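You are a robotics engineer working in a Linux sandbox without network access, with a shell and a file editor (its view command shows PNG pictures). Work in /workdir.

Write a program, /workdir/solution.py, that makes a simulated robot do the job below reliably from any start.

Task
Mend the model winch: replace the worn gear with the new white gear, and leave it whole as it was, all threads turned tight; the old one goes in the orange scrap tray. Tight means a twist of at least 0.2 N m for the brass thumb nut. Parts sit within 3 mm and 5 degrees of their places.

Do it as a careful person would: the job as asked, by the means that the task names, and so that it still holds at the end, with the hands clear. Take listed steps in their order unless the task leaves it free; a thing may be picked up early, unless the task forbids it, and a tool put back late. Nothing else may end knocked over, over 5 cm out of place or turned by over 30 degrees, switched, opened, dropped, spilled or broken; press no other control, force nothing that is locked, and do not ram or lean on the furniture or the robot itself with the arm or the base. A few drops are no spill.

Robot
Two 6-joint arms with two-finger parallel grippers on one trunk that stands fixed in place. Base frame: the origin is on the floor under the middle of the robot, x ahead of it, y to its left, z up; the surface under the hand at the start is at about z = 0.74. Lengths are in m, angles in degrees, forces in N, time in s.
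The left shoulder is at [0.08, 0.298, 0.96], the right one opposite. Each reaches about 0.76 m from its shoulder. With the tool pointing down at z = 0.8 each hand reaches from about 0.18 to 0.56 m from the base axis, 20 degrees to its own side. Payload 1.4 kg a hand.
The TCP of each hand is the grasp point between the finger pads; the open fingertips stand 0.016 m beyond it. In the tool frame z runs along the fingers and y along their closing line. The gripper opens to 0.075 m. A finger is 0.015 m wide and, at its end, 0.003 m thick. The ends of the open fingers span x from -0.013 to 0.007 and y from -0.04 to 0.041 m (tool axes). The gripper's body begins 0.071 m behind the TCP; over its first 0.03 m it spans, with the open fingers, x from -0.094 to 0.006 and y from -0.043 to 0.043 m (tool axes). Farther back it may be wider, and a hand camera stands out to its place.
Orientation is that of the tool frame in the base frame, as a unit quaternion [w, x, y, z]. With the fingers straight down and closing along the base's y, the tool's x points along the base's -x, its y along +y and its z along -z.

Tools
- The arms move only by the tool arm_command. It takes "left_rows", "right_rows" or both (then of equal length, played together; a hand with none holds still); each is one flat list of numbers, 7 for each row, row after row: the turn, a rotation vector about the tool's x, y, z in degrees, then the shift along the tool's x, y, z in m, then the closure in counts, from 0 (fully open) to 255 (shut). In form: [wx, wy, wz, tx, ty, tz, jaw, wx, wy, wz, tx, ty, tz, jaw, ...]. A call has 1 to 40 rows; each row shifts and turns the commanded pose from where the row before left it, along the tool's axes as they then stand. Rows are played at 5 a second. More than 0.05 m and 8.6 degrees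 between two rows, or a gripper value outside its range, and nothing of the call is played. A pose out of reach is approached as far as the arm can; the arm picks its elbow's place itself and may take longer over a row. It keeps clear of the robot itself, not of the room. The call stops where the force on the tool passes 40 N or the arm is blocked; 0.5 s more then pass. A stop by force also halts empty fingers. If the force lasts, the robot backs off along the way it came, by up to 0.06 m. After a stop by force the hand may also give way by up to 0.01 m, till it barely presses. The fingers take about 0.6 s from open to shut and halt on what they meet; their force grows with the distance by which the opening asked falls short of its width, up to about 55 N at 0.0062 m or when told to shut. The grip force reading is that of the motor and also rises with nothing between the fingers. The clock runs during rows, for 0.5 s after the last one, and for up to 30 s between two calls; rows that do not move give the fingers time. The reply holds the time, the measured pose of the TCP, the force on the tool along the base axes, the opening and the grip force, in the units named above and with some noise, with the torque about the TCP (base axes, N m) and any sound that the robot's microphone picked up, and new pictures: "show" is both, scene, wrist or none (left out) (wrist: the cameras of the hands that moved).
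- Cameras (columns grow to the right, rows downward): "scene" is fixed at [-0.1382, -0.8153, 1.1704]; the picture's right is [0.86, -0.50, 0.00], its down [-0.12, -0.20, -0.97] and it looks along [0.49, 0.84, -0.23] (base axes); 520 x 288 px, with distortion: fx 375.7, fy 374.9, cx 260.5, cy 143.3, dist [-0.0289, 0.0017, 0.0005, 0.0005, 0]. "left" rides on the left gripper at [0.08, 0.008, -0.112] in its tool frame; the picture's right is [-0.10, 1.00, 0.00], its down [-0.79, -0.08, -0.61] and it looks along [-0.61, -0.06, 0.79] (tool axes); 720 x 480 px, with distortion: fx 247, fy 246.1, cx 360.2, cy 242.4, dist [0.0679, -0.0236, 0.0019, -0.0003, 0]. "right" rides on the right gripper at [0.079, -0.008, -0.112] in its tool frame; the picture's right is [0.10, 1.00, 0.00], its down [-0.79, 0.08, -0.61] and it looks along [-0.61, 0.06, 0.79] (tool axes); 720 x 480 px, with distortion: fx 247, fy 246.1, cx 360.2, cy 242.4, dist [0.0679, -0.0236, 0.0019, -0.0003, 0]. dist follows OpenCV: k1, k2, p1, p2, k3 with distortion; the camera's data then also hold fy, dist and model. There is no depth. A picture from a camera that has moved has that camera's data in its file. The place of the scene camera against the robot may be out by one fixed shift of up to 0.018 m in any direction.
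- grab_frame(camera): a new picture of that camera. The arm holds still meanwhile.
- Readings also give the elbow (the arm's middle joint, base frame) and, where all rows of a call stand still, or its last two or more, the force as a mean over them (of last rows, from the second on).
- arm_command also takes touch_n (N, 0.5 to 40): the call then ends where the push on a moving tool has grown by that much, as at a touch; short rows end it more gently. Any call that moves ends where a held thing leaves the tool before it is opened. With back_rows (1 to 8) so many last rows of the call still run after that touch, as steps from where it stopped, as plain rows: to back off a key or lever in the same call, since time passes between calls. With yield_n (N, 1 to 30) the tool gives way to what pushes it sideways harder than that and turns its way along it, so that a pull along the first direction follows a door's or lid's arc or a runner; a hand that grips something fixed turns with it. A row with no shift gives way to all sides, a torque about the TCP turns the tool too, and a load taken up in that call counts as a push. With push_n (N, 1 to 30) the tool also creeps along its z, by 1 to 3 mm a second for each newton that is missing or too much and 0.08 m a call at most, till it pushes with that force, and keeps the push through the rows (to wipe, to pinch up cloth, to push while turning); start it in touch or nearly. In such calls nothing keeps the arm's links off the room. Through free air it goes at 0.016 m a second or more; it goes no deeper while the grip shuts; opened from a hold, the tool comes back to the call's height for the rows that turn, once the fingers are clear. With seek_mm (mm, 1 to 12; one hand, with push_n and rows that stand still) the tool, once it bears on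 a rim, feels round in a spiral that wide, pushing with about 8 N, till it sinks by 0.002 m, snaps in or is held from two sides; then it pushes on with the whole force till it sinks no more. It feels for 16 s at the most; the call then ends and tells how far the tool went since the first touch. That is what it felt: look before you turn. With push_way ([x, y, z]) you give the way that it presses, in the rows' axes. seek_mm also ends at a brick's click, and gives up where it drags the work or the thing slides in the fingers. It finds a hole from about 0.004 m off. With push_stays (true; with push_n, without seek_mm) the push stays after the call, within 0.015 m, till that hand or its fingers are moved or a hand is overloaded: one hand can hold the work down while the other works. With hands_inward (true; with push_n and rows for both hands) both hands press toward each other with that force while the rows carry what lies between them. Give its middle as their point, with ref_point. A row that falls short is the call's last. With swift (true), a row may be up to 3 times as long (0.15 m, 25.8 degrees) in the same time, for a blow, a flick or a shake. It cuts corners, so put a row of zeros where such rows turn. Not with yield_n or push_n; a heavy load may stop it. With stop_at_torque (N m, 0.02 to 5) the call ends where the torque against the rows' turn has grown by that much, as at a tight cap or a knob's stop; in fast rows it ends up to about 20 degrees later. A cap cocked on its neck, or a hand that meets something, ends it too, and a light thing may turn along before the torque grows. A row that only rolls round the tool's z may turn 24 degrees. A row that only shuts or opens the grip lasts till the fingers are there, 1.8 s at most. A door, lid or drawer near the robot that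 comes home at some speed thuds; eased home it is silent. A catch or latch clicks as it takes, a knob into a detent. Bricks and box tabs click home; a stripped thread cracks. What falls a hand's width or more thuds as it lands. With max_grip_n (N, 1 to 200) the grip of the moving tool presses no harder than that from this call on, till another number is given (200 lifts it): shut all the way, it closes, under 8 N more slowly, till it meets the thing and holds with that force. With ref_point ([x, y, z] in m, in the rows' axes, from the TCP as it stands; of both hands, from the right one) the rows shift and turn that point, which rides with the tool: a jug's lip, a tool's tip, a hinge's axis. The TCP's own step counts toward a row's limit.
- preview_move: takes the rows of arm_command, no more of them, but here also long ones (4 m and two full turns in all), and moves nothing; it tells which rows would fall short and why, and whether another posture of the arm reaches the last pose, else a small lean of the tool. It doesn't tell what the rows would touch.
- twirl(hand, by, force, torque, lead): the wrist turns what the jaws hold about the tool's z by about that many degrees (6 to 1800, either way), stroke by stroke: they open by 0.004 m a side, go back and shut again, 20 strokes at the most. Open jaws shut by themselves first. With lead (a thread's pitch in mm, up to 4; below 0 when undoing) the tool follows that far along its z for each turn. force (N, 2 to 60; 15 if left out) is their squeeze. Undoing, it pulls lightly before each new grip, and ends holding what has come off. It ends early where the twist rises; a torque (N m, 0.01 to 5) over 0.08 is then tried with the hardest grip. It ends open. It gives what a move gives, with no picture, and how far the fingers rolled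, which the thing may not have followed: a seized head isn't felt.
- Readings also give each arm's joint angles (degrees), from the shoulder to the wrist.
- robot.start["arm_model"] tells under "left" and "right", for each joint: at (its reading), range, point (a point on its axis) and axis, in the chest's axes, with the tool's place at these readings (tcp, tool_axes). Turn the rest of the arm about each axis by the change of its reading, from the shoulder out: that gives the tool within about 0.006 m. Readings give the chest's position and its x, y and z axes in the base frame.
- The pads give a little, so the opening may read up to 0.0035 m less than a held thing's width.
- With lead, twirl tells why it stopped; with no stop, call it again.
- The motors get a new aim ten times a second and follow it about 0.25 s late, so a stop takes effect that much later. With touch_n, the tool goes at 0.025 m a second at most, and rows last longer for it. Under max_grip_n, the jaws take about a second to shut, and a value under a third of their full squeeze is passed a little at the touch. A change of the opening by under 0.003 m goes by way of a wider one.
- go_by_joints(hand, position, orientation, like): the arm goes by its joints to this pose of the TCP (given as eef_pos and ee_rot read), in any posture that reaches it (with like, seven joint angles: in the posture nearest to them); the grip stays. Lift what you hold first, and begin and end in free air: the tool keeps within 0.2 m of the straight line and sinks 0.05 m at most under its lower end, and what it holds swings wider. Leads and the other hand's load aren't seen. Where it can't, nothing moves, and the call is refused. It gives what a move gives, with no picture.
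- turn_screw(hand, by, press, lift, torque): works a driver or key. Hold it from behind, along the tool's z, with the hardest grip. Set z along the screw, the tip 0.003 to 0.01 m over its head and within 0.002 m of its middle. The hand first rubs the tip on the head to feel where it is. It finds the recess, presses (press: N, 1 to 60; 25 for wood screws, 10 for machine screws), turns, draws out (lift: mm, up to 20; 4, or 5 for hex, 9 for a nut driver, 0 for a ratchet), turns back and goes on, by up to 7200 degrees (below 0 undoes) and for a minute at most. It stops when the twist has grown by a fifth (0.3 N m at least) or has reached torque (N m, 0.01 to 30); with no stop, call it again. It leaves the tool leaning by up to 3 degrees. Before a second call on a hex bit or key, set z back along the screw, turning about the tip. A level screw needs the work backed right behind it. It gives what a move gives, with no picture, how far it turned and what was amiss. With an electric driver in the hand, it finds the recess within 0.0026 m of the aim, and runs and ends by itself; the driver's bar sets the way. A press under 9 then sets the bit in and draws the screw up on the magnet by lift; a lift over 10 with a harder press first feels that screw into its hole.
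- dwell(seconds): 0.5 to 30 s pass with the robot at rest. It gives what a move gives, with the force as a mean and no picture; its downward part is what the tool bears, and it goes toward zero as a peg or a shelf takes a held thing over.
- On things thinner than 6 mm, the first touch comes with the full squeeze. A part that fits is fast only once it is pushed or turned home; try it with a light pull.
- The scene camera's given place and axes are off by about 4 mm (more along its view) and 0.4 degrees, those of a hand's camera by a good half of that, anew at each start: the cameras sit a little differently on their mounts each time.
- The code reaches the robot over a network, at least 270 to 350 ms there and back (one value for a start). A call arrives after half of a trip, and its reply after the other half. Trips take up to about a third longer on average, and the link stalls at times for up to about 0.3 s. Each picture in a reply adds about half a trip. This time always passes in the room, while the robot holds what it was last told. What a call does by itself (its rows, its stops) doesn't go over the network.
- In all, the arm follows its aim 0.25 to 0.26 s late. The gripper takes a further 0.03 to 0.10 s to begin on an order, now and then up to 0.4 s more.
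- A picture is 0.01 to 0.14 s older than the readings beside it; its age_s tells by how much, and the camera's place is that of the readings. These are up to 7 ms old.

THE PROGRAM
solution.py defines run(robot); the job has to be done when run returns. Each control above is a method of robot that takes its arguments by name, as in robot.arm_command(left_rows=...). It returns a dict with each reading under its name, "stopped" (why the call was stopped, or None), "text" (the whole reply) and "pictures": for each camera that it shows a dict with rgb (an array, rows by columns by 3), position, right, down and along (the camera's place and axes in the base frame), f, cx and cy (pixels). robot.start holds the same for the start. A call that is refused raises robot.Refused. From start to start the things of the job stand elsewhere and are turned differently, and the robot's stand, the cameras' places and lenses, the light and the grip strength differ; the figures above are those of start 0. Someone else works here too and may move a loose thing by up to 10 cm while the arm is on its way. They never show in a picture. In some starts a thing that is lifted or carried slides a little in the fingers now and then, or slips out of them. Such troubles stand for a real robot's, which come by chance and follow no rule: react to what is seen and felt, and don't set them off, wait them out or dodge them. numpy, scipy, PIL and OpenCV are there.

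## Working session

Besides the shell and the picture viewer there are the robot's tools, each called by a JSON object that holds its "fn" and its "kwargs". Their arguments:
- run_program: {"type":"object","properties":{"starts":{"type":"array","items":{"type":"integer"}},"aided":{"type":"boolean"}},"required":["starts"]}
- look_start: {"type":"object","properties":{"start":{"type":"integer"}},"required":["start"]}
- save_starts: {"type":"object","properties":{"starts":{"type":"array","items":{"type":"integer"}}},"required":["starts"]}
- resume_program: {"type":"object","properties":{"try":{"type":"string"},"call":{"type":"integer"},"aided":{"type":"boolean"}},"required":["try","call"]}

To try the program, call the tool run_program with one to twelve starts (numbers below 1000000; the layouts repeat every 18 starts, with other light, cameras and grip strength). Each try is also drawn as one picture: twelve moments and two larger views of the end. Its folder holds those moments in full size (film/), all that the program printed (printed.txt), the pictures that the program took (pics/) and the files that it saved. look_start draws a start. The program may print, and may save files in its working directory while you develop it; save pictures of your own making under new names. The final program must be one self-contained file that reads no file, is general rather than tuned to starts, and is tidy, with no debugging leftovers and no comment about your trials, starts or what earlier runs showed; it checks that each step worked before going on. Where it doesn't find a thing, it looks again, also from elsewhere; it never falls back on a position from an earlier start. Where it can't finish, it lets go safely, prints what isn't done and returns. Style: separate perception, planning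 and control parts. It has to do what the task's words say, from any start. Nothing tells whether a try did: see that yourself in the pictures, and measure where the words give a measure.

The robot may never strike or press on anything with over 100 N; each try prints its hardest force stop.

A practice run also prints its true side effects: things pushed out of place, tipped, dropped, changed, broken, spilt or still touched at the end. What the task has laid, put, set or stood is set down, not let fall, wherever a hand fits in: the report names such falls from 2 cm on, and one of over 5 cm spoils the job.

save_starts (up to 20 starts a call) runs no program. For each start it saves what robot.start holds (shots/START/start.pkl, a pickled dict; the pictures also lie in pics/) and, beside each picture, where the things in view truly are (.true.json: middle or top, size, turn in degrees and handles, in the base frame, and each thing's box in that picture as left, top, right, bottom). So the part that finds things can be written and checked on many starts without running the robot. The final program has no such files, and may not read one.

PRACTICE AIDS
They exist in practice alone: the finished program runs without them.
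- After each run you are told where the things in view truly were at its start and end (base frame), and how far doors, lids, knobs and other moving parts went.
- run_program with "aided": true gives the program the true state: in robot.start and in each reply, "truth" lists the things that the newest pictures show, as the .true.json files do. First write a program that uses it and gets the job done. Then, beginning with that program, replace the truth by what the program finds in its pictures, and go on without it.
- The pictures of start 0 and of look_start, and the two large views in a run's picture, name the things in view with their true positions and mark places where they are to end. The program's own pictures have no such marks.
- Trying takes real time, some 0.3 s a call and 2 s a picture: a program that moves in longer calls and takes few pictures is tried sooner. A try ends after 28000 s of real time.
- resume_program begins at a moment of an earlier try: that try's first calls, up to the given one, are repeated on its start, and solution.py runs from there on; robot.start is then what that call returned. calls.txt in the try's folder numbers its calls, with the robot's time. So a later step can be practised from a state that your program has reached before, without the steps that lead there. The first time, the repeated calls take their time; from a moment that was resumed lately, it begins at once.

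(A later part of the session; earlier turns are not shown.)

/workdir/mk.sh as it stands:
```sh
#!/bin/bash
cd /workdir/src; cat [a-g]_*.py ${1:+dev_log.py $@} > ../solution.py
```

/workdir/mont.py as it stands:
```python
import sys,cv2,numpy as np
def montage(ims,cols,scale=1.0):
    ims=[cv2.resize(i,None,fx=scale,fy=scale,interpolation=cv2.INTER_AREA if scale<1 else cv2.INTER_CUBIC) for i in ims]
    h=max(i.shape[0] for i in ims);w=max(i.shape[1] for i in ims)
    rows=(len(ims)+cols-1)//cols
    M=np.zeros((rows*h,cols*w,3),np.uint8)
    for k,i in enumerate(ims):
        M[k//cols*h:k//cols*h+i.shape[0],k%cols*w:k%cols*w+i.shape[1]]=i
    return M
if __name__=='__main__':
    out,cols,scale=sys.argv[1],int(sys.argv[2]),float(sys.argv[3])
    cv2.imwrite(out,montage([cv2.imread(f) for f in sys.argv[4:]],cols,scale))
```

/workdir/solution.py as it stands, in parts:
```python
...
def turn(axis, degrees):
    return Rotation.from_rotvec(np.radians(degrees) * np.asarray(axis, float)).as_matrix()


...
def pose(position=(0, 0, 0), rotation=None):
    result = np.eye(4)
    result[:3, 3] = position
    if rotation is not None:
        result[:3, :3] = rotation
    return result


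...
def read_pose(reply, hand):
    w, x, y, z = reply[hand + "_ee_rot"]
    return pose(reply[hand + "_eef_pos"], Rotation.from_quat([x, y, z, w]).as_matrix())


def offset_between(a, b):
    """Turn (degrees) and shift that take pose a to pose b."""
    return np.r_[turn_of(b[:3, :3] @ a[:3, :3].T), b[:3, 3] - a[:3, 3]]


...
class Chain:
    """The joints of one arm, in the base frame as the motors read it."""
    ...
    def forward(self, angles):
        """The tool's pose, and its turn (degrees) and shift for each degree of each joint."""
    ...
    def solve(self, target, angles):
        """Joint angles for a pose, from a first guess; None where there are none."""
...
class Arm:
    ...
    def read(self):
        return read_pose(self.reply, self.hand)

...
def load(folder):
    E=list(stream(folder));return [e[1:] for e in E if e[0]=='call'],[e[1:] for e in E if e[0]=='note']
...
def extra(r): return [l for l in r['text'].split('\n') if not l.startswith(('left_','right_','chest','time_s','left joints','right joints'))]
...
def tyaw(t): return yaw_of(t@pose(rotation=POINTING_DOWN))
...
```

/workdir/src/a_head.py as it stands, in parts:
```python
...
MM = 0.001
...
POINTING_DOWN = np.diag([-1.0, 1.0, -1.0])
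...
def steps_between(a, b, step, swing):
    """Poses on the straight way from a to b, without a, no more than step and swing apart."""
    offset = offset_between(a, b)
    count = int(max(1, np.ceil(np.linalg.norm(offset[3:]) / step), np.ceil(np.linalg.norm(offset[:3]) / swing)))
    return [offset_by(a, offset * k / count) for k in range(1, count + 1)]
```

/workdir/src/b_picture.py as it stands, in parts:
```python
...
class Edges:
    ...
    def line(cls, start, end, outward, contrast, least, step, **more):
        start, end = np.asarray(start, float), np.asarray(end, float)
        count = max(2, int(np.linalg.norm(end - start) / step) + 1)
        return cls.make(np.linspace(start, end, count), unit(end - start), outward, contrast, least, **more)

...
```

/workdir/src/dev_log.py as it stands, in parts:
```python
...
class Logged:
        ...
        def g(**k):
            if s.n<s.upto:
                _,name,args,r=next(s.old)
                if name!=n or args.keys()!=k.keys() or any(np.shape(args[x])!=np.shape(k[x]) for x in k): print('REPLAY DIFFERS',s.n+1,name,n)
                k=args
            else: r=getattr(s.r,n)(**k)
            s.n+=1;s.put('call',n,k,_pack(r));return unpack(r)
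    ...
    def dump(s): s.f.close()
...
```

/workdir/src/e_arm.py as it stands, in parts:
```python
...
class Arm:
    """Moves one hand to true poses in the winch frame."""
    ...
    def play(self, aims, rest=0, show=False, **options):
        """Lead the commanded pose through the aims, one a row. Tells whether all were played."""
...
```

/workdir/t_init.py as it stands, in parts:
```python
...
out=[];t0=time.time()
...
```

{"fn": "resume_program", "kwargs": {"try": "010_start8", "call": 87, "aided": true}}

```text
start 8: the program ran to its end; ended at 508 s after 70 calls; force stops 0; side effects: none; picture: runs/011_start8/film.png
truly, at the start (base frame, m): white gear middle [0.505, 0.039, 0.765], turned 19.0 degrees; winch drum middle [0.43, 0.068, 0.798], turned -90.0 degrees; bearing bar middle [0.43, 0.085, 0.823], turned -90.0 degrees; brass thumb nut middle [0.43, 0.147, 0.834], turned -90.0 degrees; brass thumb nut middle [0.43, 0.023, 0.834], turned -90.0 degrees; worn gear middle [0.43, 0.101, 0.789], turned -90.0 degrees; orange scrap tray top [0.449, -0.093, 0.757], turned -107.0 degrees; winch housing middle [0.43, 0.085, 0.796], turned -90.0 degrees; winch repair board middle [0.39, 0.085, 0.75], turned -90.0 degrees; orange scrap tray middle [0.449, -0.093, 0.763], turned -107.0 degrees; winch leaflet middle [0.678, 0.241, 0.873], turned -96.0 degrees; folded club t-shirt middle [0.39, -0.313, 0.771], turned -89.0 degrees; folded club t-shirt middle [0.398, -0.308, 0.75], turned -91.0 degrees
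truly, at the end (base frame, m): white gear middle [0.505, 0.039, 0.765], turned 19.0 degrees; winch drum middle [0.43, 0.068, 0.798], turned -89.0 degrees; bearing bar middle [0.43, 0.084, 0.823], turned -90.0 degrees; brass thumb nut middle [0.342, 0.212, 0.76], turned -39.0 degrees; brass thumb nut middle [0.43, 0.023, 0.84], turned 144.0 degrees; worn gear middle [0.43, 0.101, 0.789], turned -90.0 degrees; orange scrap tray top [0.449, -0.093, 0.757], turned -107.0 degrees; winch housing middle [0.43, 0.085, 0.796], turned -90.0 degrees; winch repair board middle [0.39, 0.085, 0.75], turned -90.0 degrees; orange scrap tray middle [0.449, -0.093, 0.763], turned -107.0 degrees; folded club t-shirt middle [0.39, -0.313, 0.771], turned -89.0 degrees; winch leaflet middle [0.678, 0.241, 0.873], turned -96.0 degrees; folded club t-shirt middle [0.398, -0.308, 0.75], turned -91.0 degrees; teal club t-shirt middle [0.704, -0.107, 0.775], its own corners (two of the hem, then the upper outer ends) [[0.73, -0.15, 0.741], [0.693, -0.11, 0.741], [0.729, 0.003, 0.741], [0.738, -0.077, 0.741]], the middle of its top edge [0.723, -0.083, 0.806], 16% lying open
4  0.3 -0.9] -0.07  [([0.43, 0.147, 0.841], 51.0, 1)]
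89 lift 275.9 [ -0.5  62.  113.3] 89 gap 24.8 [-0.4  0.2 -1.4] -0.03  [([0.43, 0.147, 0.856], 51.0, 0)]
90 over 279.7 [-88.4 129.4  60.5] 0 gap 24.8 [ 1.8 -0.5 -0.1] 0.01  [([0.342, 0.213, 0.804], -38.0, 1)]
91 down 282.4 [-87.8 127.8  21.1] -1 gap 24.8 [-0.4 -0.   0.2] 0.02  [([0.342, 0.212, 0.765], -39.0, 1)]
93 up 285.9 [-90.4 128.8  61. ] -1 gap 39.7 [-2.2 -0.4  0.2] 0.0  [([0.342, 0.212, 0.76], -39.0, 0)]
94 up 288.2 [-26.9  93.  132.8] -1 gap 39.7 [-1.1  0.7 -0.4] 0.01  [([0.342, 0.212, 0.76], -39.0, 0)]
align 4 [-0.6   0.66  0.67] [-0.4   0.07  0.13] 0.83
104 back 318.1 [ -2.3 -60.5  87.6] -133 gap 41.5 [ 3.1 -3.1  0.5] 0.4  [([0.342, 0.212, 0.76], -39.0, 0), ([0.43, 0.023, 0.835], 118.0, 0)]
110 back 338.8 [  7.1 -56.8 100. ] -138 gap 40.6 [ 1.9 -0.6 -0.4] 0.02  [([0.342, 0.212, 0.76], -39.0, 0), ([0.43, 0.023, 0.835], 82.0, 0)]
116 back 358.7 [ -0.4 -62.2  92.1] -134 gap 39.6 [ 0.9  0.  -0.6] 0.03  [([0.342, 0.212, 0.76], -39.0, 0), ([0.43, 0.023, 0.835], -67.0, 0)]
121 back 376.9 [ -0.2 -60.6  93.9] -135 gap 39.8 [ 1.6 -0.6  0.5] 0.02  [([0.342, 0.212, 0.76], -39.0, 0), ([0.43, 0.023, 0.836], 143.0, 0)]
125 back 393.7 [  0.1 -62.4  94.6] -135 gap 39.5 [ 3.5 -3.2  0. ] 0.03  [([0.342, 0.212, 0.76], -39.0, 0), ([0.43, 0.023, 0.837], -7.0, 0)]
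129 back 410.3 [  2.  -59.3  95.2] -135 gap 39.6 [-1.5  2.5 -0.7] -0.02  [([0.342, 0.212, 0.76], -39.0, 0), ([0.43, 0.023, 0.837], -157.0, 0)]
134 back 428.5 [ -0.1 -63.1  96.9] -135 gap 39.7 [ 0.7 -0.1 -1. ] 0.03  [([0.342, 0.212, 0.76], -39.0, 0), ([0.43, 0.023, 0.838], 53.0, 0)]
138 back 445.1 [  1.  -63.5  99.2] -135 gap 39.2 [ 0.7 -0.7 -0.1] 0.0  [([0.342, 0.212, 0.76], -39.0, 0), ([0.43, 0.023, 0.838], -97.0, 0)]
143 back 463.3 [ -0.4 -60.   98.1] -135 gap 39.7 [-1.4  1.5  0.3] -0.03  [([0.342, 0.212, 0.76], -39.0, 0), ([0.43, 0.023, 0.839], 114.0, 0)]
148 back 481.9 [  1.4 -62.8  97.8] -135 gap 39.7 [ 0.9 -0.8  0.8] 0.01  [([0.342, 0.212, 0.76], -39.0, 0), ([0.43, 0.023, 0.84], -37.0, 0)]
153 lift 496.4 [  0.6 -61.3 105. ] 75 gap 24.5 [-1.   0.8 -5.7] -0.02  [([0.342, 0.212, 0.76], -39.0, 0), ([0.43, 0.025, 0.843], 175.0, 1)]
align 0 [-74.37 -36.11 -42.74] [-4.24 15.7  -3.04] False
155 down 502.8 [ -8.5 -75.8  93.7] 2 gap 25.0 [ 5.6 11.  26.3] 0.04  [([0.342, 0.212, 0.76], -39.0, 0), ([0.43, 0.014, 0.841], 108.0, 6)]
157 up 507.8 [-31.5   0.1 128. ] 0 gap 44.6 [ 3.  -2.6  0. ] 0.01  [([0.342, 0.212, 0.76], -39.0, 0), ([0.43, 0.023, 0.84], 144.0, 0)]
```

```bash
cd /workdir; sed -n '1,3p;14,36p' runs/011_start8/calls.txt; cat > an5.py <<'E'
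import sys,pickle
exec(open('solution.py').read())
log,notes=load(sys.argv[1]);a,b=int(sys.argv[2]),int(sys.argv[3]);h=sys.argv[4] if len(sys.argv)>4 else 'left'
for i in range(a,min(b+1,len(log))):
    n,k,r=log[i];rows=np.array(k.get(h+'_rows',[0]*7)).reshape(-1,7)
    print(i,n,'rows',len(rows),'dt %.1f'%(r['time_s']-log[i-1][2]['time_s']),np.array(r[h+'_eef_pos'])*1e3,round(tyaw(read_pose(r,h))),'gap %.1f'%(r[h+'_finger_gap']*1e3),r[h+'_grip_force'],r[h+'_ft_force'],r[h+'_ft_torque'],{x:v for x,v in k.items() if 'rows' not in x},extra(r))
E
python an5.py runs/011_start8 99 116;python an5.py runs/011_start8 152 157
```

```text
1 2.8 s arm_command
2 5.3 s arm_command
3 7.2 s arm_command
14 38.8 s arm_command
15 40.2 s arm_command
16 42.9 s arm_command
17 50.2 s arm_command
18 52.1 s arm_command
19 56.0 s arm_command
20 60.0 s arm_command
21 61.6 s arm_command
22 63.0 s arm_command
23 64.5 s arm_command
24 67.2 s arm_command
25 74.5 s arm_command
26 76.4 s arm_command
27 80.3 s arm_command
28 84.4 s arm_command
29 86.0 s arm_command
30 87.5 s arm_command
31 89.0 s arm_command
32 91.8 s arm_command
33 99.1 s arm_command
34 101.1 s arm_command
35 104.9 s arm_command
36 109.0 s arm_command
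99 arm_command rows 2 dt 1.5 [431.1  27.9 863.1] -134 gap 39.7 0.0 [-0.7, 0.4, -0.5] [0.0, -0.01, 0.04] {'show': 'wrist'} []
100 arm_command rows 2 dt 1.5 [431.   27.4 845. ] -134 gap 39.7 0.2 [0.6, 0.2, -0.5] [-0.01, -0.02, -0.02] {'show': 'wrist'} []
101 arm_command rows 4 dt 2.4 [431.3  27.5 843.4] -134 gap 24.5 39.8 [-1.7, 1.0, -0.1] [-0.13, -0.19, 0.05] {'max_grip_n': 40} []
102 arm_command rows 26 dt 6.3 [432.   25.9 844.7] 75 gap 24.5 38.8 [-3.0, 0.7, -0.2] [0.07, -0.16, -0.05] {} []
103 arm_command rows 2 dt 1.5 [431.5  26.3 843.9] 75 gap 40.3 0.2 [0.7, -0.5, -0.5] [0.0, 0.03, 0.01] {} []
104 arm_command rows 29 dt 7.2 [428.3  29.7 841. ] -132 gap 41.5 17.0 [3.1, -3.1, 0.5] [0.1, 0.01, 0.4] {'show': 'wrist', 'swift': True} []
105 arm_command rows 2 dt 1.5 [427.5  29.  840.4] -133 gap 41.5 17.3 [-1.2, -0.4, 0.1] [0.01, -0.01, 0.44] {'show': 'wrist'} []
106 arm_command rows 2 dt 1.8 [424.5  25.  840.9] -135 gap 39.5 0.1 [0.2, -0.3, 0.1] [0.01, -0.03, 0.0] {'show': 'wrist'} ['stopped in row 2 (left hand): the held thing left the tool; the commanded pose is now the measured one']
107 arm_command rows 4 dt 3.1 [415.5  13.7 840.2] -136 gap 0.0 39.1 [-2.8, -1.5, 0.1] [-0.04, 0.03, 0.02] {'max_grip_n': 40} []
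108 arm_command rows 26 dt 6.1 [442.8  16.9 855.4] 72 gap 0.0 39.6 [-1.2, -0.3, -0.6] [-0.08, -0.16, -0.02] {} []
109 arm_command rows 2 dt 1.5 [458.5  12.  859.1] 73 gap 40.0 0.1 [2.5, -2.9, -1.3] [-0.08, -0.09, 0.02] {} []
110 arm_command rows 29 dt 6.7 [437.1  32.5 851.9] -137 gap 40.6 0.0 [1.9, -0.6, -0.4] [0.01, 0.03, 0.02] {'show': 'wrist', 'swift': True} []
111 arm_command rows 2 dt 1.6 [431.6  28.7 850.5] -135 gap 40.6 0.1 [-1.0, 0.1, 0.3] [0.01, 0.0, -0.02] {'show': 'wrist'} []
112 arm_command rows 2 dt 1.5 [430.6  26.1 849.9] -135 gap 40.6 0.1 [0.1, -0.8, -0.2] [0.0, 0.02, 0.0] {'show': 'wrist'} []
113 arm_command rows 4 dt 2.3 [430.   26.6 849.7] -134 gap 24.9 36.6 [1.1, -0.2, 1.9] [0.05, 0.1, -0.01] {'max_grip_n': 40} []
114 arm_command rows 26 dt 6.1 [431.2  25.4 851.7] 75 gap 24.8 36.6 [-0.6, -0.9, 3.7] [0.05, -0.16, -0.03] {} []
115 arm_command rows 2 dt 1.7 [430.9  25.6 851.5] 76 gap 39.6 0.2 [0.2, -0.2, 0.6] [0.03, -0.02, -0.03] {} []
116 arm_command rows 29 dt 6.7 [428.9  26.4 844.5] -134 gap 39.6 0.0 [0.9, 0.0, -0.6] [0.02, -0.01, 0.03] {'show': 'wrist', 'swift': True} []
152 arm_command rows 26 dt 6.2 [429.6  24.1 854.9] 75 gap 24.5 37.3 [2.0, -0.3, 0.2] [-0.04, 0.2, -0.04] {} []
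153 arm_command rows 9 dt 2.7 [429.1  26.8 858.8] 76 gap 24.5 37.6 [-0.9, 0.7, -6.3] [-0.13, -0.13, -0.02] {'show': 'wrist'} []
154 arm_command rows 12 dt 3.6 [412.2  13.7 855.8] 4 gap 24.5 37.9 [9.6, 9.3, 15.1] [0.21, -0.18, 0.08] {'show': 'wrist'} []
155 arm_command rows 8 dt 2.8 [419.3  11.9 846.6] 3 gap 25.0 37.3 [5.7, 10.5, 27.5] [0.42, -0.13, 0.04] {'show': 'wrist'} []
156 arm_command rows 3 dt 2.2 [414.2  10.4 838.7] 2 gap 45.3 5.4 [7.0, 9.4, 21.9] [0.48, -0.16, -0.02] {} []
157 arm_command rows 9 dt 2.8 [399.3  87.7 882.9] 1 gap 44.6 0.0 [3.0, -2.6, 0.0] [0.01, -0.03, 0.01] {'show': 'wrist'} []
```

```bash
cd /workdir; cat > an6.py <<'E'
import sys,pickle
exec(open('solution.py').read())
def series(folder,h='left'):
    try: log,notes=load(folder)
    except Exception as e: print(e);return
    st=log[0][2];ch=Chain(st,h);aim=read_pose(st,h);q=np.array(st[h+'_joint angles'])[ch.used];qa=q.copy();out=[];sg=np.zeros(6)
    for i,(n,k,r) in enumerate(log[1:],1):
        if n!='arm_command' or h+'_rows' not in k: continue
        ext=qa.copy()
        for row in np.array(k[h+'_rows']).reshape(-1,7):
            aim=aim@pose(row[3:6],turn(row[:3],1));s=ch.solve(aim,qa)
            if s is None: break
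            for _ in range(2):
                t,J=ch.forward(s);s=s+np.linalg.solve(J,offset_between(t,aim))
            d=s-qa;sg=np.clip(sg+d,-3,3);qa=s
        rd=read_pose(r,h);qr=np.array(r[h+'_joint angles'])[ch.used]
        s=qr.copy()
        for _ in range(3):
            t,J=ch.forward(s);s=s+np.linalg.solve(J,offset_between(t,rd))
        if r['stopped'] or 'out of reach' in r['text']: aim=rd;qa=s;sg[:]=0;continue
        out.append(np.r_[i,qa,qa-s,sg,r[h+'_grip_force'],s-qr])
    return np.array(out)
if __name__=='__main__':
  for f in sys.argv[1:]:
    D=series(f);D=D[D[:,19]<3]
    if '011' in f: D=D[D[:,0]<104]
    print(f,len(D),'fk-vs-joints',D[:,20:].mean(0),D[:,20:].std(0))
    for j in range(6):
        e=D[:,7+j];s=D[:,13+j];p,m=s>2.5,s<-2.5
        print(j,'up n%d %.2f+-%.2f'%(p.sum(),e[p].mean(),e[p].std()),'down n%d %.2f+-%.2f'%(m.sum(),e[m].mean(),e[m].std()),'all',e.min().round(2),e.max().round(2))
E
python an6.py runs/010_start8 2>&1 | grep -v Warn; python - <<'E'
import pickle
for f in ['003_start0','004_start11']:
    L=pickle.load(open('/workdir/runs/%s/log.pkl'%f,'rb'));print(f,type(L),len(L),L[3][0] if isinstance(L,list) else '', [k for k in L[3][1]][:40] if isinstance(L,list) else '')
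E
```

```text
  print(j,'up n%d %.2f+-%.2f'%(p.sum(),e[p].mean(),e[p].std()),'down n%d %.2f+-%.2f'%(m.sum(),e[m].mean(),e[m].std()),'all',e.min().round(2),e.max().round(2))
  ret = ret.dtype.type(ret / rcount)
  ret = _var(a, axis=axis, dtype=dtype, out=out, ddof=ddof,
  arrmean = um.true_divide(arrmean, div, out=arrmean,
  ret = ret.dtype.type(ret / rcount)
runs/010_start8 96 fk-vs-joints [-0.01 -0.01 -0.    0.01  0.   -0.01] [0.04 0.06 0.08 0.08 0.06 0.06]
0 up n73 -0.17+-0.20 down n16 -0.23+-0.16 all -0.61 0.36
1 up n18 0.12+-0.26 down n68 -0.54+-0.29 all -1.35 0.61
2 up n72 0.30+-0.37 down n18 0.06+-0.40 all -0.61 1.32
3 up n16 -0.05+-0.31 down n72 -0.24+-0.26 all -0.9 0.51
4 up n0 nan+-nan down n4 -0.37+-0.11 all -0.58 0.4
5 up n18 0.09+-0.38 down n78 -0.48+-0.24 all -0.99 0.64
003_start0 <class 'list'> 123 ax0 ['stopped', 'text', 'time_s', 'left_eef_pos', 'left_ee_rot', 'left_ft_force', 'left_ft_torque', 'left_finger_gap', 'left_grip_force', 'left_joint angles', 'left_elbow', 'right_eef_pos', 'right_ee_rot', 'right_ft_force', 'right_ft_torque', 'right_finger_gap', 'right_grip_force', 'right_joint angles', 'right_elbow', "left joints allow a turn about the tool's z of", 'chest position', 'chest axes', 'pictures', 'cmd']
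004_start11 <class 'list'> 40 b ['stopped', 'text', 'time_s', 'left_eef_pos', 'left_ee_rot', 'left_ft_force', 'left_ft_torque', 'left_finger_gap', 'left_grip_force', 'left_joint angles', 'left_elbow', 'right_eef_pos', 'right_ee_rot', 'right_ft_force', 'right_ft_torque', 'right_finger_gap', 'right_grip_force', 'right_joint angles', 'right_elbow', "left joints allow a turn about the tool's z of", 'chest position', 'chest axes', 'truth', 'pictures', 'cmd']
```

```bash
cd /workdir; cat > src/x3.py <<'E'
def run(robot):
    robot=Logged(robot)
    try:
        a=Arm(robot,'left');b=Arm(robot,'right');b.play([pose((0.2,-0.4,1.0),POINTING_DOWN)])
        def P(d,yaw=-40): return pose(np.array([.43,.12,.915])+np.array(d)*MM,turn(Z,yaw)@POINTING_DOWN)
        def go(d,yaw=-40,step=.025,**k): a.play(steps_between(a.aim,P(d,yaw),step,8.3),**k)
        go([0,0,0])
        for ax in (X,Y,Z):
            for s in (1,-1):
                go(20*s*ax);go([0,0,0],step=.01);a.play([],rest=3)
        for ax,n in ((Z,8),(X,5),(Y,5)):
            for k in list(range(1,n+1))+list(range(n-1,-n-1,-1))+list(range(-n+1,1)): go(-1.5*k*ax)
        for yaw in (-120,-50,20,90,20,-50,-120): go([0,0,0],yaw)
        rng=np.random.default_rng(0)
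        for k in range(14): go(rng.uniform(-1,1,3)*[60,80,15]+[0,0,15],rng.uniform(-100,60))
    finally: robot.dump()
E
./mk.sh x1.py x3.py
```

```text
(no output)
```

{"fn": "run_program", "kwargs": {"starts": [1,3,5,10,12], "aided": true}}

```text
start 1: the program ran to its end; ended at 156 s after 113 calls; force stops 0; side effects: none; picture: runs/012_start1/film.png
truly, at the start (base frame, m): white gear middle [0.349, 0.123, 0.765], turned 104.0 degrees; winch drum middle [0.48, 0.118, 0.798], turned -90.0 degrees; bearing bar middle [0.48, 0.135, 0.823], turned -90.0 degrees; brass thumb nut middle [0.48, 0.197, 0.834], turned -90.0 degrees; brass thumb nut middle [0.48, 0.073, 0.834], turned -90.0 degrees; worn gear middle [0.48, 0.151, 0.789], turned -90.0 degrees; orange scrap tray top [0.47, -0.043, 0.757], turned -80.0 degrees; winch repair board middle [0.44, 0.135, 0.75], turned -90.0 degrees; winch housing middle [0.48, 0.135, 0.796], turned -90.0 degrees; orange scrap tray middle [0.47, -0.043, 0.763], turned -80.0 degrees; folded club t-shirt middle [0.44, -0.263, 0.771], turned -89.0 degrees; folded club t-shirt middle [0.448, -0.258, 0.75], turned -91.0 degrees
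truly, at the end (base frame, m): white gear middle [0.349, 0.123, 0.765], turned 104.0 degrees; winch drum middle [0.48, 0.118, 0.798], turned -90.0 degrees; bearing bar middle [0.48, 0.135, 0.823], turned -90.0 degrees; brass thumb nut middle [0.48, 0.197, 0.834], turned -90.0 degrees; brass thumb nut middle [0.48, 0.073, 0.834], turned -90.0 degrees; worn gear middle [0.48, 0.151, 0.789], turned -90.0 degrees; orange scrap tray top [0.47, -0.043, 0.757], turned -80.0 degrees; winch housing middle [0.48, 0.135, 0.796], turned -90.0 degrees; winch repair board middle [0.44, 0.135, 0.75], turned -90.0 degrees; orange scrap tray middle [0.47, -0.043, 0.763], turned -80.0 degrees; teal club t-shirt middle [0.754, -0.057, 0.775], its own corners (two of the hem, then the upper outer ends) [[0.78, -0.1, 0.741], [0.743, -0.06, 0.741], [0.779, 0.053, 0.741], [0.788, -0.027, 0.741]], the middle of its top edge [0.773, -0.033, 0.806], 16% lying open; folded club t-shirt middle [0.44, -0.263, 0.771], turned -89.0 degrees; folded club t-shirt middle [0.448, -0.258, 0.75], turned -91.0 degrees; winch leaflet middle [0.764, 0.33, 0.873], turned -83.0 degrees

start 3: the program ran to its end; ended at 155 s after 113 calls; force stops 0; side effects: none; picture: runs/012_start3/film.png
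truly, at the start (base frame, m): white gear middle [0.327, 0.027, 0.765], turned -80.0 degrees; winch drum middle [0.48, 0.168, 0.798], turned -90.0 degrees; bearing bar middle [0.48, 0.185, 0.823], turned -90.0 degrees; brass thumb nut middle [0.48, 0.247, 0.834], turned -90.0 degrees; brass thumb nut middle [0.48, 0.123, 0.834], turned -90.0 degrees; worn gear middle [0.48, 0.201, 0.789], turned -90.0 degrees; orange scrap tray top [0.458, 0.018, 0.757], turned 81.0 degrees; orange scrap tray middle [0.458, 0.018, 0.763], turned 81.0 degrees; winch repair board middle [0.44, 0.185, 0.75], turned -90.0 degrees; winch housing middle [0.48, 0.185, 0.796], turned -90.0 degrees; folded club t-shirt middle [0.44, -0.213, 0.771], turned -89.0 degrees; folded club t-shirt middle [0.448, -0.208, 0.75], turned -91.0 degrees
truly, at the end (base frame, m): white gear middle [0.327, 0.027, 0.765], turned -80.0 degrees; winch drum middle [0.48, 0.168, 0.798], turned -90.0 degrees; bearing bar middle [0.48, 0.185, 0.823], turned -90.0 degrees; brass thumb nut middle [0.48, 0.247, 0.834], turned -90.0 degrees; brass thumb nut middle [0.48, 0.123, 0.834], turned -90.0 degrees; worn gear middle [0.48, 0.201, 0.789], turned -90.0 degrees; orange scrap tray top [0.458, 0.018, 0.757], turned 81.0 degrees; orange scrap tray middle [0.458, 0.018, 0.763], turned 81.0 degrees; winch housing middle [0.48, 0.185, 0.796], turned -90.0 degrees; winch repair board middle [0.44, 0.185, 0.75], turned -90.0 degrees; folded club t-shirt middle [0.44, -0.213, 0.771], turned -89.0 degrees; folded club t-shirt middle [0.448, -0.208, 0.75], turned -91.0 degrees; teal club t-shirt middle [0.754, -0.007, 0.775], its own corners (two of the hem, then the upper outer ends) [[0.78, -0.05, 0.741], [0.743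, -0.01, 0.741], [0.779, 0.103, 0.741], [0.788, 0.023, 0.741]], the middle of its top edge [0.773, 0.017, 0.806], 16% lying open; winch leaflet middle [0.729, 0.355, 0.873], turned -90.0 degrees

start 5: the program ran to its end; ended at 154 s after 113 calls; force stops 0; side effects: none; picture: runs/012_start5/film.png
truly, at the start (base frame, m): white gear middle [0.297, 0.036, 0.765], turned 145.0 degrees; winch drum middle [0.43, 0.018, 0.798], turned -90.0 degrees; bearing bar middle [0.43, 0.035, 0.823], turned -90.0 degrees; brass thumb nut middle [0.43, 0.097, 0.834], turned -90.0 degrees; brass thumb nut middle [0.43, -0.027, 0.834], turned -90.0 degrees; worn gear middle [0.43, 0.051, 0.789], turned -90.0 degrees; orange scrap tray top [0.421, -0.15, 0.757], turned 140.0 degrees; orange scrap tray middle [0.421, -0.15, 0.763], turned 140.0 degrees; winch repair board middle [0.39, 0.035, 0.75], turned -90.0 degrees; winch housing middle [0.43, 0.035, 0.796], turned -90.0 degrees; folded club t-shirt middle [0.39, -0.363, 0.771], turned -89.0 degrees; folded club t-shirt middle [0.398, -0.358, 0.75], turned -91.0 degrees
truly, at the end (base frame, m): white gear middle [0.297, 0.036, 0.765], turned 145.0 degrees; winch drum middle [0.43, 0.018, 0.798], turned -90.0 degrees; bearing bar middle [0.43, 0.035, 0.823], turned -90.0 degrees; brass thumb nut middle [0.43, 0.097, 0.834], turned -90.0 degrees; brass thumb nut middle [0.43, -0.027, 0.834], turned -90.0 degrees; worn gear middle [0.43, 0.051, 0.789], turned -90.0 degrees; orange scrap tray top [0.421, -0.15, 0.757], turned 140.0 degrees; winch housing middle [0.43, 0.035, 0.796], turned -90.0 degrees; winch repair board middle [0.39, 0.035, 0.75], turned -90.0 degrees; winch leaflet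 middle [0.695, 0.184, 0.873], turned -83.0 degrees; orange scrap tray middle [0.421, -0.15, 0.763], turned 140.0 degrees; folded club t-shirt middle [0.39, -0.363, 0.771], turned -89.0 degrees; folded club t-shirt middle [0.398, -0.358, 0.75], turned -91.0 degrees; teal club t-shirt middle [0.704, -0.157, 0.775], its own corners (two of the hem, then the upper outer ends) [[0.73, -0.2, 0.741], [0.693, -0.16, 0.741], [0.729, -0.047, 0.741], [0.738, -0.127, 0.741]], the middle of its top edge [0.723, -0.133, 0.806], 16% lying open

start 10: the program ran to its end; ended at 158 s after 113 calls; force stops 0; side effects: none; picture: runs/012_start10/film.png
truly, at the start (base frame, m): white gear middle [0.265, -0.037, 0.765], turned -42.0 degrees; winch drum middle [0.43, 0.018, 0.798], turned -90.0 degrees; bearing bar middle [0.43, 0.035, 0.823], turned -90.0 degrees; brass thumb nut middle [0.43, 0.097, 0.834], turned -90.0 degrees; brass thumb nut middle [0.43, -0.027, 0.834], turned -90.0 degrees; worn gear middle [0.43, 0.051, 0.789], turned -90.0 degrees; orange scrap tray top [0.423, -0.148, 0.757], turned 16.0 degrees; orange scrap tray middle [0.423, -0.148, 0.763], turned 16.0 degrees; winch repair board middle [0.39, 0.035, 0.75], turned -90.0 degrees; winch housing middle [0.43, 0.035, 0.796], turned -90.0 degrees; folded club t-shirt middle [0.39, -0.363, 0.771], turned -89.0 degrees; folded club t-shirt middle [0.398, -0.358, 0.75], turned -91.0 degrees; winch leaflet middle [0.645, 0.187, 0.873], turned -91.0 degrees; teal club t-shirt middle [0.704, -0.157, 0.775], its own corners (two of the hem, then the upper outer ends) [[0.73, -0.2, 0.741], [0.693, -0.16, 0.741], [0.729, -0.047, 0.741], [0.738, -0.127, 0.741]], the middle of its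 top edge [0.723, -0.133, 0.806], 16% lying open
truly, at the end (base frame, m): white gear middle [0.265, -0.037, 0.765], turned -42.0 degrees; winch drum middle [0.43, 0.018, 0.798], turned -90.0 degrees; bearing bar middle [0.43, 0.035, 0.823], turned -90.0 degrees; brass thumb nut middle [0.43, 0.097, 0.834], turned -90.0 degrees; brass thumb nut middle [0.43, -0.027, 0.834], turned -90.0 degrees; worn gear middle [0.43, 0.051, 0.789], turned -90.0 degrees; orange scrap tray top [0.423, -0.148, 0.757], turned 16.0 degrees; winch housing middle [0.43, 0.035, 0.796], turned -90.0 degrees; winch repair board middle [0.39, 0.035, 0.75], turned -90.0 degrees; winch leaflet middle [0.645, 0.187, 0.873], turned -91.0 degrees; orange scrap tray middle [0.423, -0.148, 0.763], turned 16.0 degrees; folded club t-shirt middle [0.39, -0.363, 0.771], turned -89.0 degrees; folded club t-shirt middle [0.398, -0.358, 0.75], turned -91.0 degrees; teal club t-shirt middle [0.704, -0.157, 0.775], its own corners (two of the hem, then the upper outer ends) [[0.73, -0.2, 0.741], [0.693, -0.16, 0.741], [0.729, -0.047, 0.741], [0.738, -0.127, 0.741]], the middle of its top edge [0.723, -0.133, 0.806], 16% lying open

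start 12: the program ran to its end; ended at 161 s after 113 calls; force stops 0; side effects: none; picture: runs/012_start12/film.png
truly, at the start (base frame, m): white gear middle [0.229, 0.05, 0.765], turned -9.0 degrees; winch drum middle [0.38, 0.118, 0.798], turned -90.0 degrees; bearing bar middle [0.38, 0.135, 0.823], turned -90.0 degrees; brass thumb nut middle [0.38, 0.197, 0.834], turned -90.0 degrees; brass thumb nut middle [0.38, 0.073, 0.834], turned -90.0 degrees; worn gear middle [0.38, 0.151, 0.789], turned -90.0 degrees; orange scrap tray top [0.396, -0.046, 0.757], turned 69.0 degrees; winch housing middle [0.38, 0.135, 0.796], turned -90.0 degrees; orange scrap tray middle [0.396, -0.046, 0.763], turned 69.0 degrees; winch repair board middle [0.34, 0.135, 0.75], turned -90.0 degrees; folded club t-shirt middle [0.34, -0.263, 0.771], turned -89.0 degrees; folded club t-shirt middle [0.348, -0.258, 0.75], turned -91.0 degrees; winch leaflet middle [0.64, 0.307, 0.873], turned -89.0 degrees; teal club t-shirt middle [0.654, -0.057, 0.775], its own corners (two of the hem, then the upper outer ends) [[0.68, -0.1, 0.741], [0.643, -0.06, 0.741], [0.679, 0.053, 0.741], [0.688, -0.027, 0.741]], the middle of its top edge [0.673, -0.033, 0.806], 16% lying open
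truly, at the end (base frame, m): white gear middle [0.229, 0.05, 0.765], turned -9.0 degrees; winch drum middle [0.38, 0.118, 0.798], turned -90.0 degrees; bearing bar middle [0.38, 0.135, 0.823], turned -90.0 degrees; brass thumb nut middle [0.38, 0.197, 0.834], turned -90.0 degrees; brass thumb nut middle [0.38, 0.073, 0.834], turned -90.0 degrees; worn gear middle [0.38, 0.151, 0.789], turned -90.0 degrees; orange scrap tray top [0.396, -0.046, 0.757], turned 69.0 degrees; winch housing middle [0.38, 0.135, 0.796], turned -90.0 degrees; orange scrap tray middle [0.396, -0.046, 0.763], turned 69.0 degrees; winch repair board middle [0.34, 0.135, 0.75], turned -90.0 degrees; teal club t-shirt middle [0.654, -0.057, 0.775], its own corners (two of the hem, then the upper outer ends) [[0.68, -0.1, 0.741], [0.643, -0.06, 0.741], [0.679, 0.053, 0.741], [0.688, -0.027, 0.741]], the middle of its top edge [0.673, -0.033, 0.806], 16% lying open; folded club t-shirt middle [0.34, -0.263, 0.771], turned -89.0 degrees; winch leaflet middle [0.64, 0.307, 0.873], turned -89.0 degrees; folded club t-shirt middle [0.348, -0.258, 0.75], turned -91.0 degrees
```

```bash
cd /workdir; cat > plot.py <<'E'
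import cv2,numpy as np
COL=[(0,0,220),(0,150,0),(220,0,0),(0,150,200),(160,0,160),(120,120,0),(0,0,0)]
def plot(series,w=620,h=200,title='',ylim=None,dots=True):
    im=np.full((h,w,3),255,np.uint8)
    xs=np.concatenate([s[0] for s in series]);ys=np.concatenate([s[1] for s in series])
    x0,x1=xs.min(),xs.max();y0,y1=ylim or (np.nanmin(ys),np.nanmax(ys))
    f=lambda x,y:(int(35+(w-45)*(x-x0)/(x1-x0+1e-9)),int(h-12-(h-26)*(y-y0)/(y1-y0+1e-9)))
    st=10**np.floor(np.log10((y1-y0)/2.5+1e-9));st*=[1,2,5,10][int(np.argmax([(y1-y0)/(st*k)<7 for k in (1,2,5,10)]))]
    for y in np.arange(np.ceil(y0/st)*st,y1+1e-9,st):
        cv2.line(im,f(x0,y),f(x1,y),(215,215,215));cv2.putText(im,'%g'%round(y,4),(0,f(x0,y)[1]+4),0,.35,(0,0,0))
    for k,(x,y) in enumerate(series):
        P=[f(a,b) for a,b in zip(x,y) if np.isfinite(b)]
        if dots!='only':
            for a,b in zip(P,P[1:]): cv2.line(im,a,b,COL[k%7],1,cv2.LINE_AA)
        if dots:
            for a in P: cv2.circle(im,a,1,COL[k%7],-1)
    cv2.putText(im,title+'  x:%g..%g'%(round(x0,3),round(x1,3)),(40,11),0,.42,(0,0,0));return im
E
python - <<'E'
import sys;sys.argv=['x']
exec(open('/workdir/an6.py').read().split("if __name__")[0])
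from plot import plot
from mont import montage
Ds=[series('runs/012_start%d'%s) for s in (1,3,5,10,12)]
ims=[]
for j in range(6):
    ims.append(plot([(D[:,0],D[:,7+j]) for D in Ds],title='j%d aim-read'%j,h=170));ims.append(plot([(Ds[0][:,0],np.clip(Ds[0][:,1+j]-Ds[0][30,1+j],-5,5))],title='aim',h=170))
cv2.imwrite('v/a.png',montage(ims,2))
E
```

```text
(no output)
```

View /workdir/v/a.png

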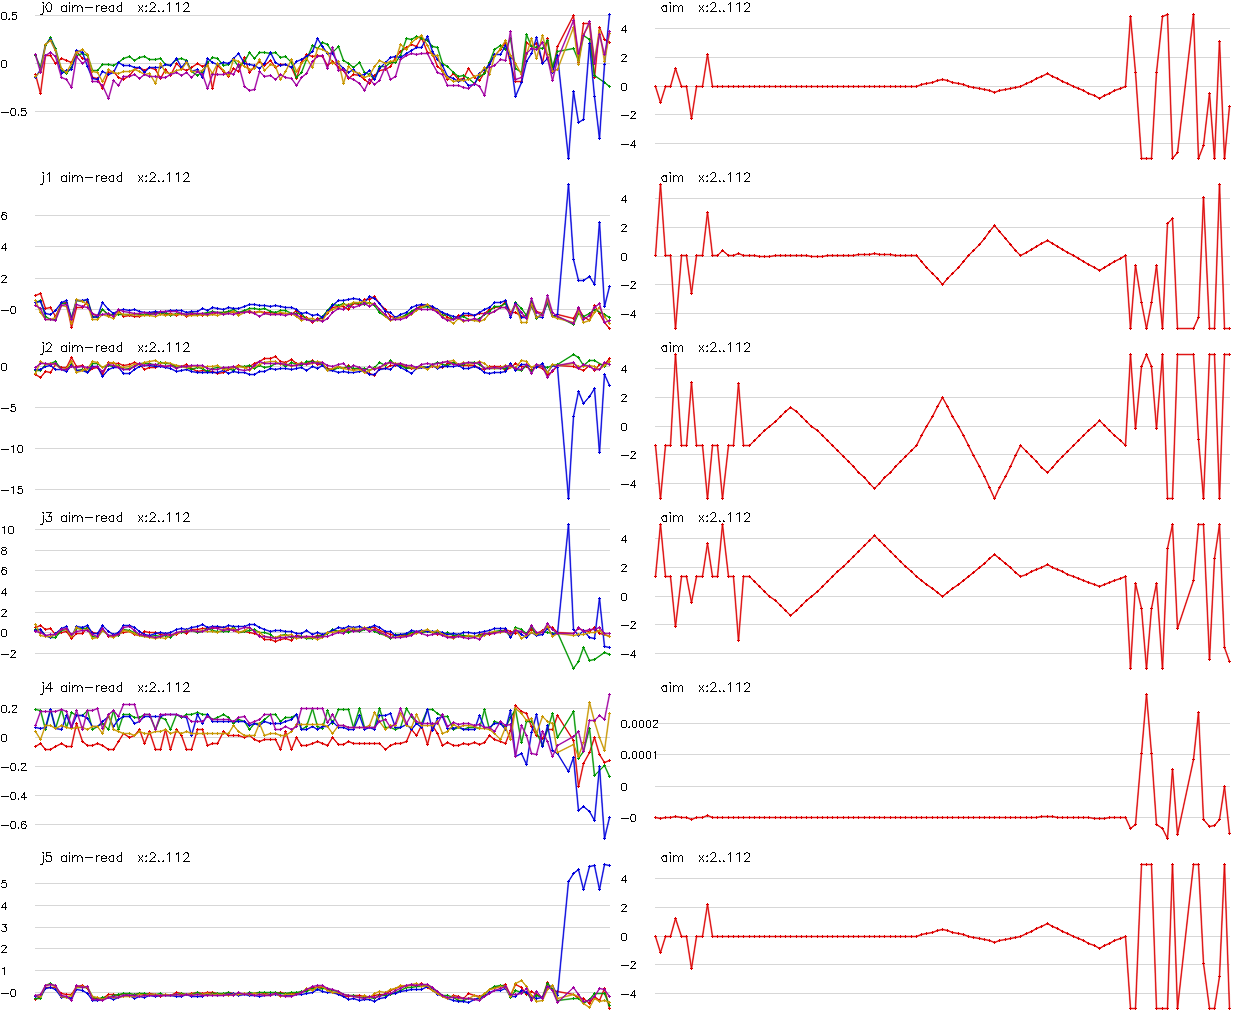

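```bash
cd /workdir; cat > an7.py <<'E'
import sys;sys.argv=['x']
exec(open('/workdir/an6.py').read().split("if __name__")[0])
from plot import plot
from mont import montage
Ds=[series('runs/012_start%d'%s) for s in (1,3,5,10,12)];Ds=[D[D[:,0]<=99] for D in Ds]
ims=[]
for j in (0,1,2,3,5):
    ims.append(plot([(D[:,0],D[:,7+j]) for D in Ds]+[(Ds[0][:,0],.3*np.sign(np.round(np.diff(Ds[0][:,1+j],prepend=0),2)))]*2,title='j%d aim-read'%j,h=200,w=1300))
cv2.imwrite('v/a.png',montage(ims,1))
E
python an7.py
```

```text
(no output)
```

View /workdir/v/a.png

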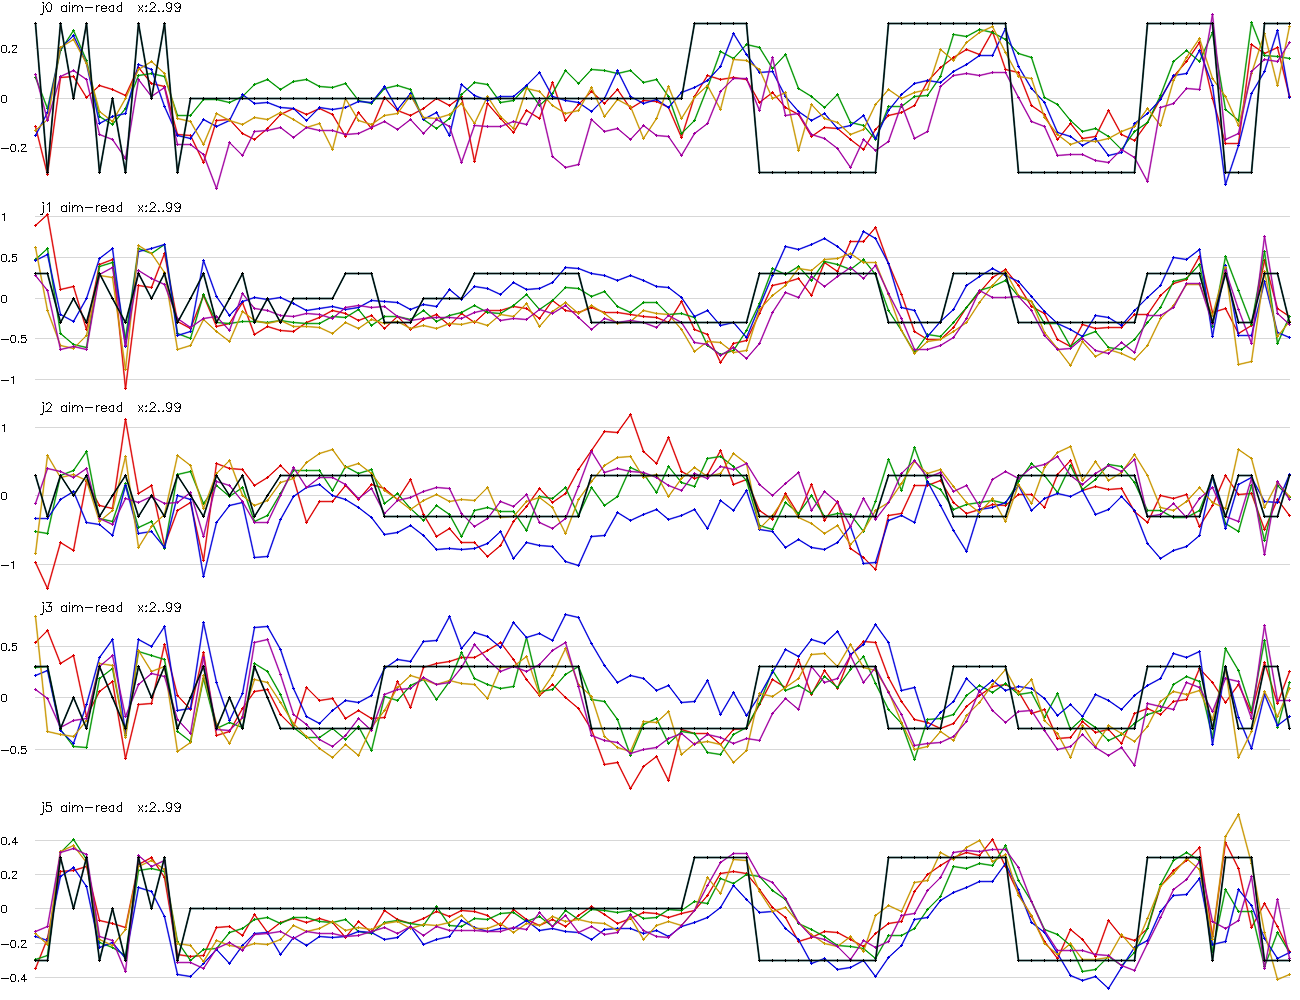

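```bash
cd /workdir; cat > an8.py <<'E'
import sys;sys.argv=['x']
exec(open('/workdir/an6.py').read().split("if __name__")[0])
from plot import plot
from mont import montage
st=pickle.load(open('shots/1/start.pkl','rb'));ch=Chain(st,'left')
Ds=[series('runs/012_start%d'%s) for s in (1,3,5,10,12)];Ds=[D[D[:,0]<=99] for D in Ds]
def playop(qa,d,soft):
    e=0;out=[]
    for dq in np.diff(qa,prepend=qa[0]):
        if soft: s=np.sign(dq);e=s*d+(e-s*d)*np.exp(-abs(dq)/d*soft)
        else: e=np.clip(e+dq,-d,d)
        out.append(e)
    return np.array(out)
for soft in (0,1,2):
  print('soft',soft)
  R=[]
  for D in Ds:
    res=[];ds=[]
    for j in range(6):
        best=min(((np.std(D[2:,7+j]-playop(D[:,1+j],d,soft)[2:]),d) for d in np.arange(.02,1,.02)))
        r=D[:,7+j]-playop(D[:,1+j],best[1],soft);res.append(r-r.mean());ds.append(best[1])
    res=np.array(res).T;J=[ch.forward(q)[1][3:] for q in D[:,1:7]]
    c0=np.array([j@(e-D[:,7:13].mean(0)) for j,e in zip(J,D[:,7:13])])*1e3;c1=np.array([j@e for j,e in zip(J,res)])*1e3
    print(np.array(ds),'raw',c0.std(0),'comp',c1.std(0),'step',np.diff(c1,axis=0).std(0),'mean',np.mean([j@D[:,7:13].mean(0) for j in J],0)*1e3)
    R.append((c0,c1))
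cv2.imwrite('v/a.png',montage([plot([(D[:,0],r[m][:,k]) for D,r in zip(Ds,R)],title='xyz'[k]+' raw,comp'.split(',')[m],w=640,h=230) for k in range(3) for m in (0,1)],2))
E
python an8.py
```

```text
soft 0
[0.1  0.34 0.2  0.24 0.02 0.18] raw [0.84 0.86 1.95] comp [0.79 0.6  1.35] step [0.73 0.75 1.  ] mean [ 0.4  -0.02  0.82]
[0.1  0.34 0.26 0.26 0.02 0.2 ] raw [0.75 0.85 1.57] comp [0.61 0.63 1.1 ] step [0.71 0.56 0.97] mean [ 0.31 -0.1   0.75]
[0.1  0.32 0.26 0.3  0.02 0.16] raw [0.72 0.91 1.7 ] comp [0.56 0.63 1.04] step [0.63 0.67 0.98] mean [0.77 0.03 1.08]
[0.12 0.4  0.3  0.32 0.02 0.24] raw [0.61 0.92 1.51] comp [0.56 0.54 1.17] step [0.72 0.58 0.92] mean [0.29 0.16 1.15]
[0.14 0.3  0.2  0.3  0.02 0.22] raw [0.93 0.97 1.56] comp [0.61 0.64 1.09] step [0.64 0.65 1.01] mean [0.67 0.81 1.12]
soft 1
[0.1  0.4  0.22 0.24 0.98 0.18] raw [0.84 0.86 1.95] comp [0.79 0.59 1.15] step [0.73 0.74 0.98] mean [ 0.4  -0.02  0.82]
[0.08 0.44 0.26 0.28 0.02 0.18] raw [0.75 0.85 1.57] comp [0.63 0.64 0.83] step [0.76 0.56 1.04] mean [ 0.31 -0.1   0.75]
[0.1  0.44 0.28 0.32 0.02 0.16] raw [0.72 0.91 1.7 ] comp [0.58 0.63 0.83] step [0.69 0.68 0.96] mean [0.77 0.03 1.08]
[0.12 0.52 0.3  0.32 0.02 0.24] raw [0.61 0.92 1.51] comp [0.56 0.51 0.74] step [0.74 0.54 0.97] mean [0.29 0.16 1.15]
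[0.12 0.42 0.2  0.32 0.98 0.22] raw [0.93 0.97 1.56] comp [0.61 0.65 0.77] step [0.67 0.66 0.91] mean [0.67 0.81 1.12]
soft 2
[0.08 0.34 0.22 0.2  0.98 0.16] raw [0.84 0.86 1.95] comp [0.79 0.62 1.31] step [0.71 0.74 1.17] mean [ 0.4  -0.02  0.82]
[0.06 0.4  0.26 0.24 0.02 0.16] raw [0.75 0.85 1.57] comp [0.67 0.7  0.97] step [0.78 0.61 1.13] mean [ 0.31 -0.1   0.75]
[0.08 0.42 0.26 0.28 0.02 0.14] raw [0.72 0.91 1.7 ] comp [0.65 0.7  1.01] step [0.72 0.72 1.13] mean [0.77 0.03 1.08]
[0.1  0.46 0.28 0.3  0.02 0.22] raw [0.61 0.92 1.51] comp [0.59 0.6  0.95] step [0.75 0.58 1.13] mean [0.29 0.16 1.15]
[0.1  0.34 0.2  0.28 0.98 0.2 ] raw [0.93 0.97 1.56] comp [0.72 0.73 1.07] step [0.7  0.7  1.14] mean [0.67 0.81 1.12]
```

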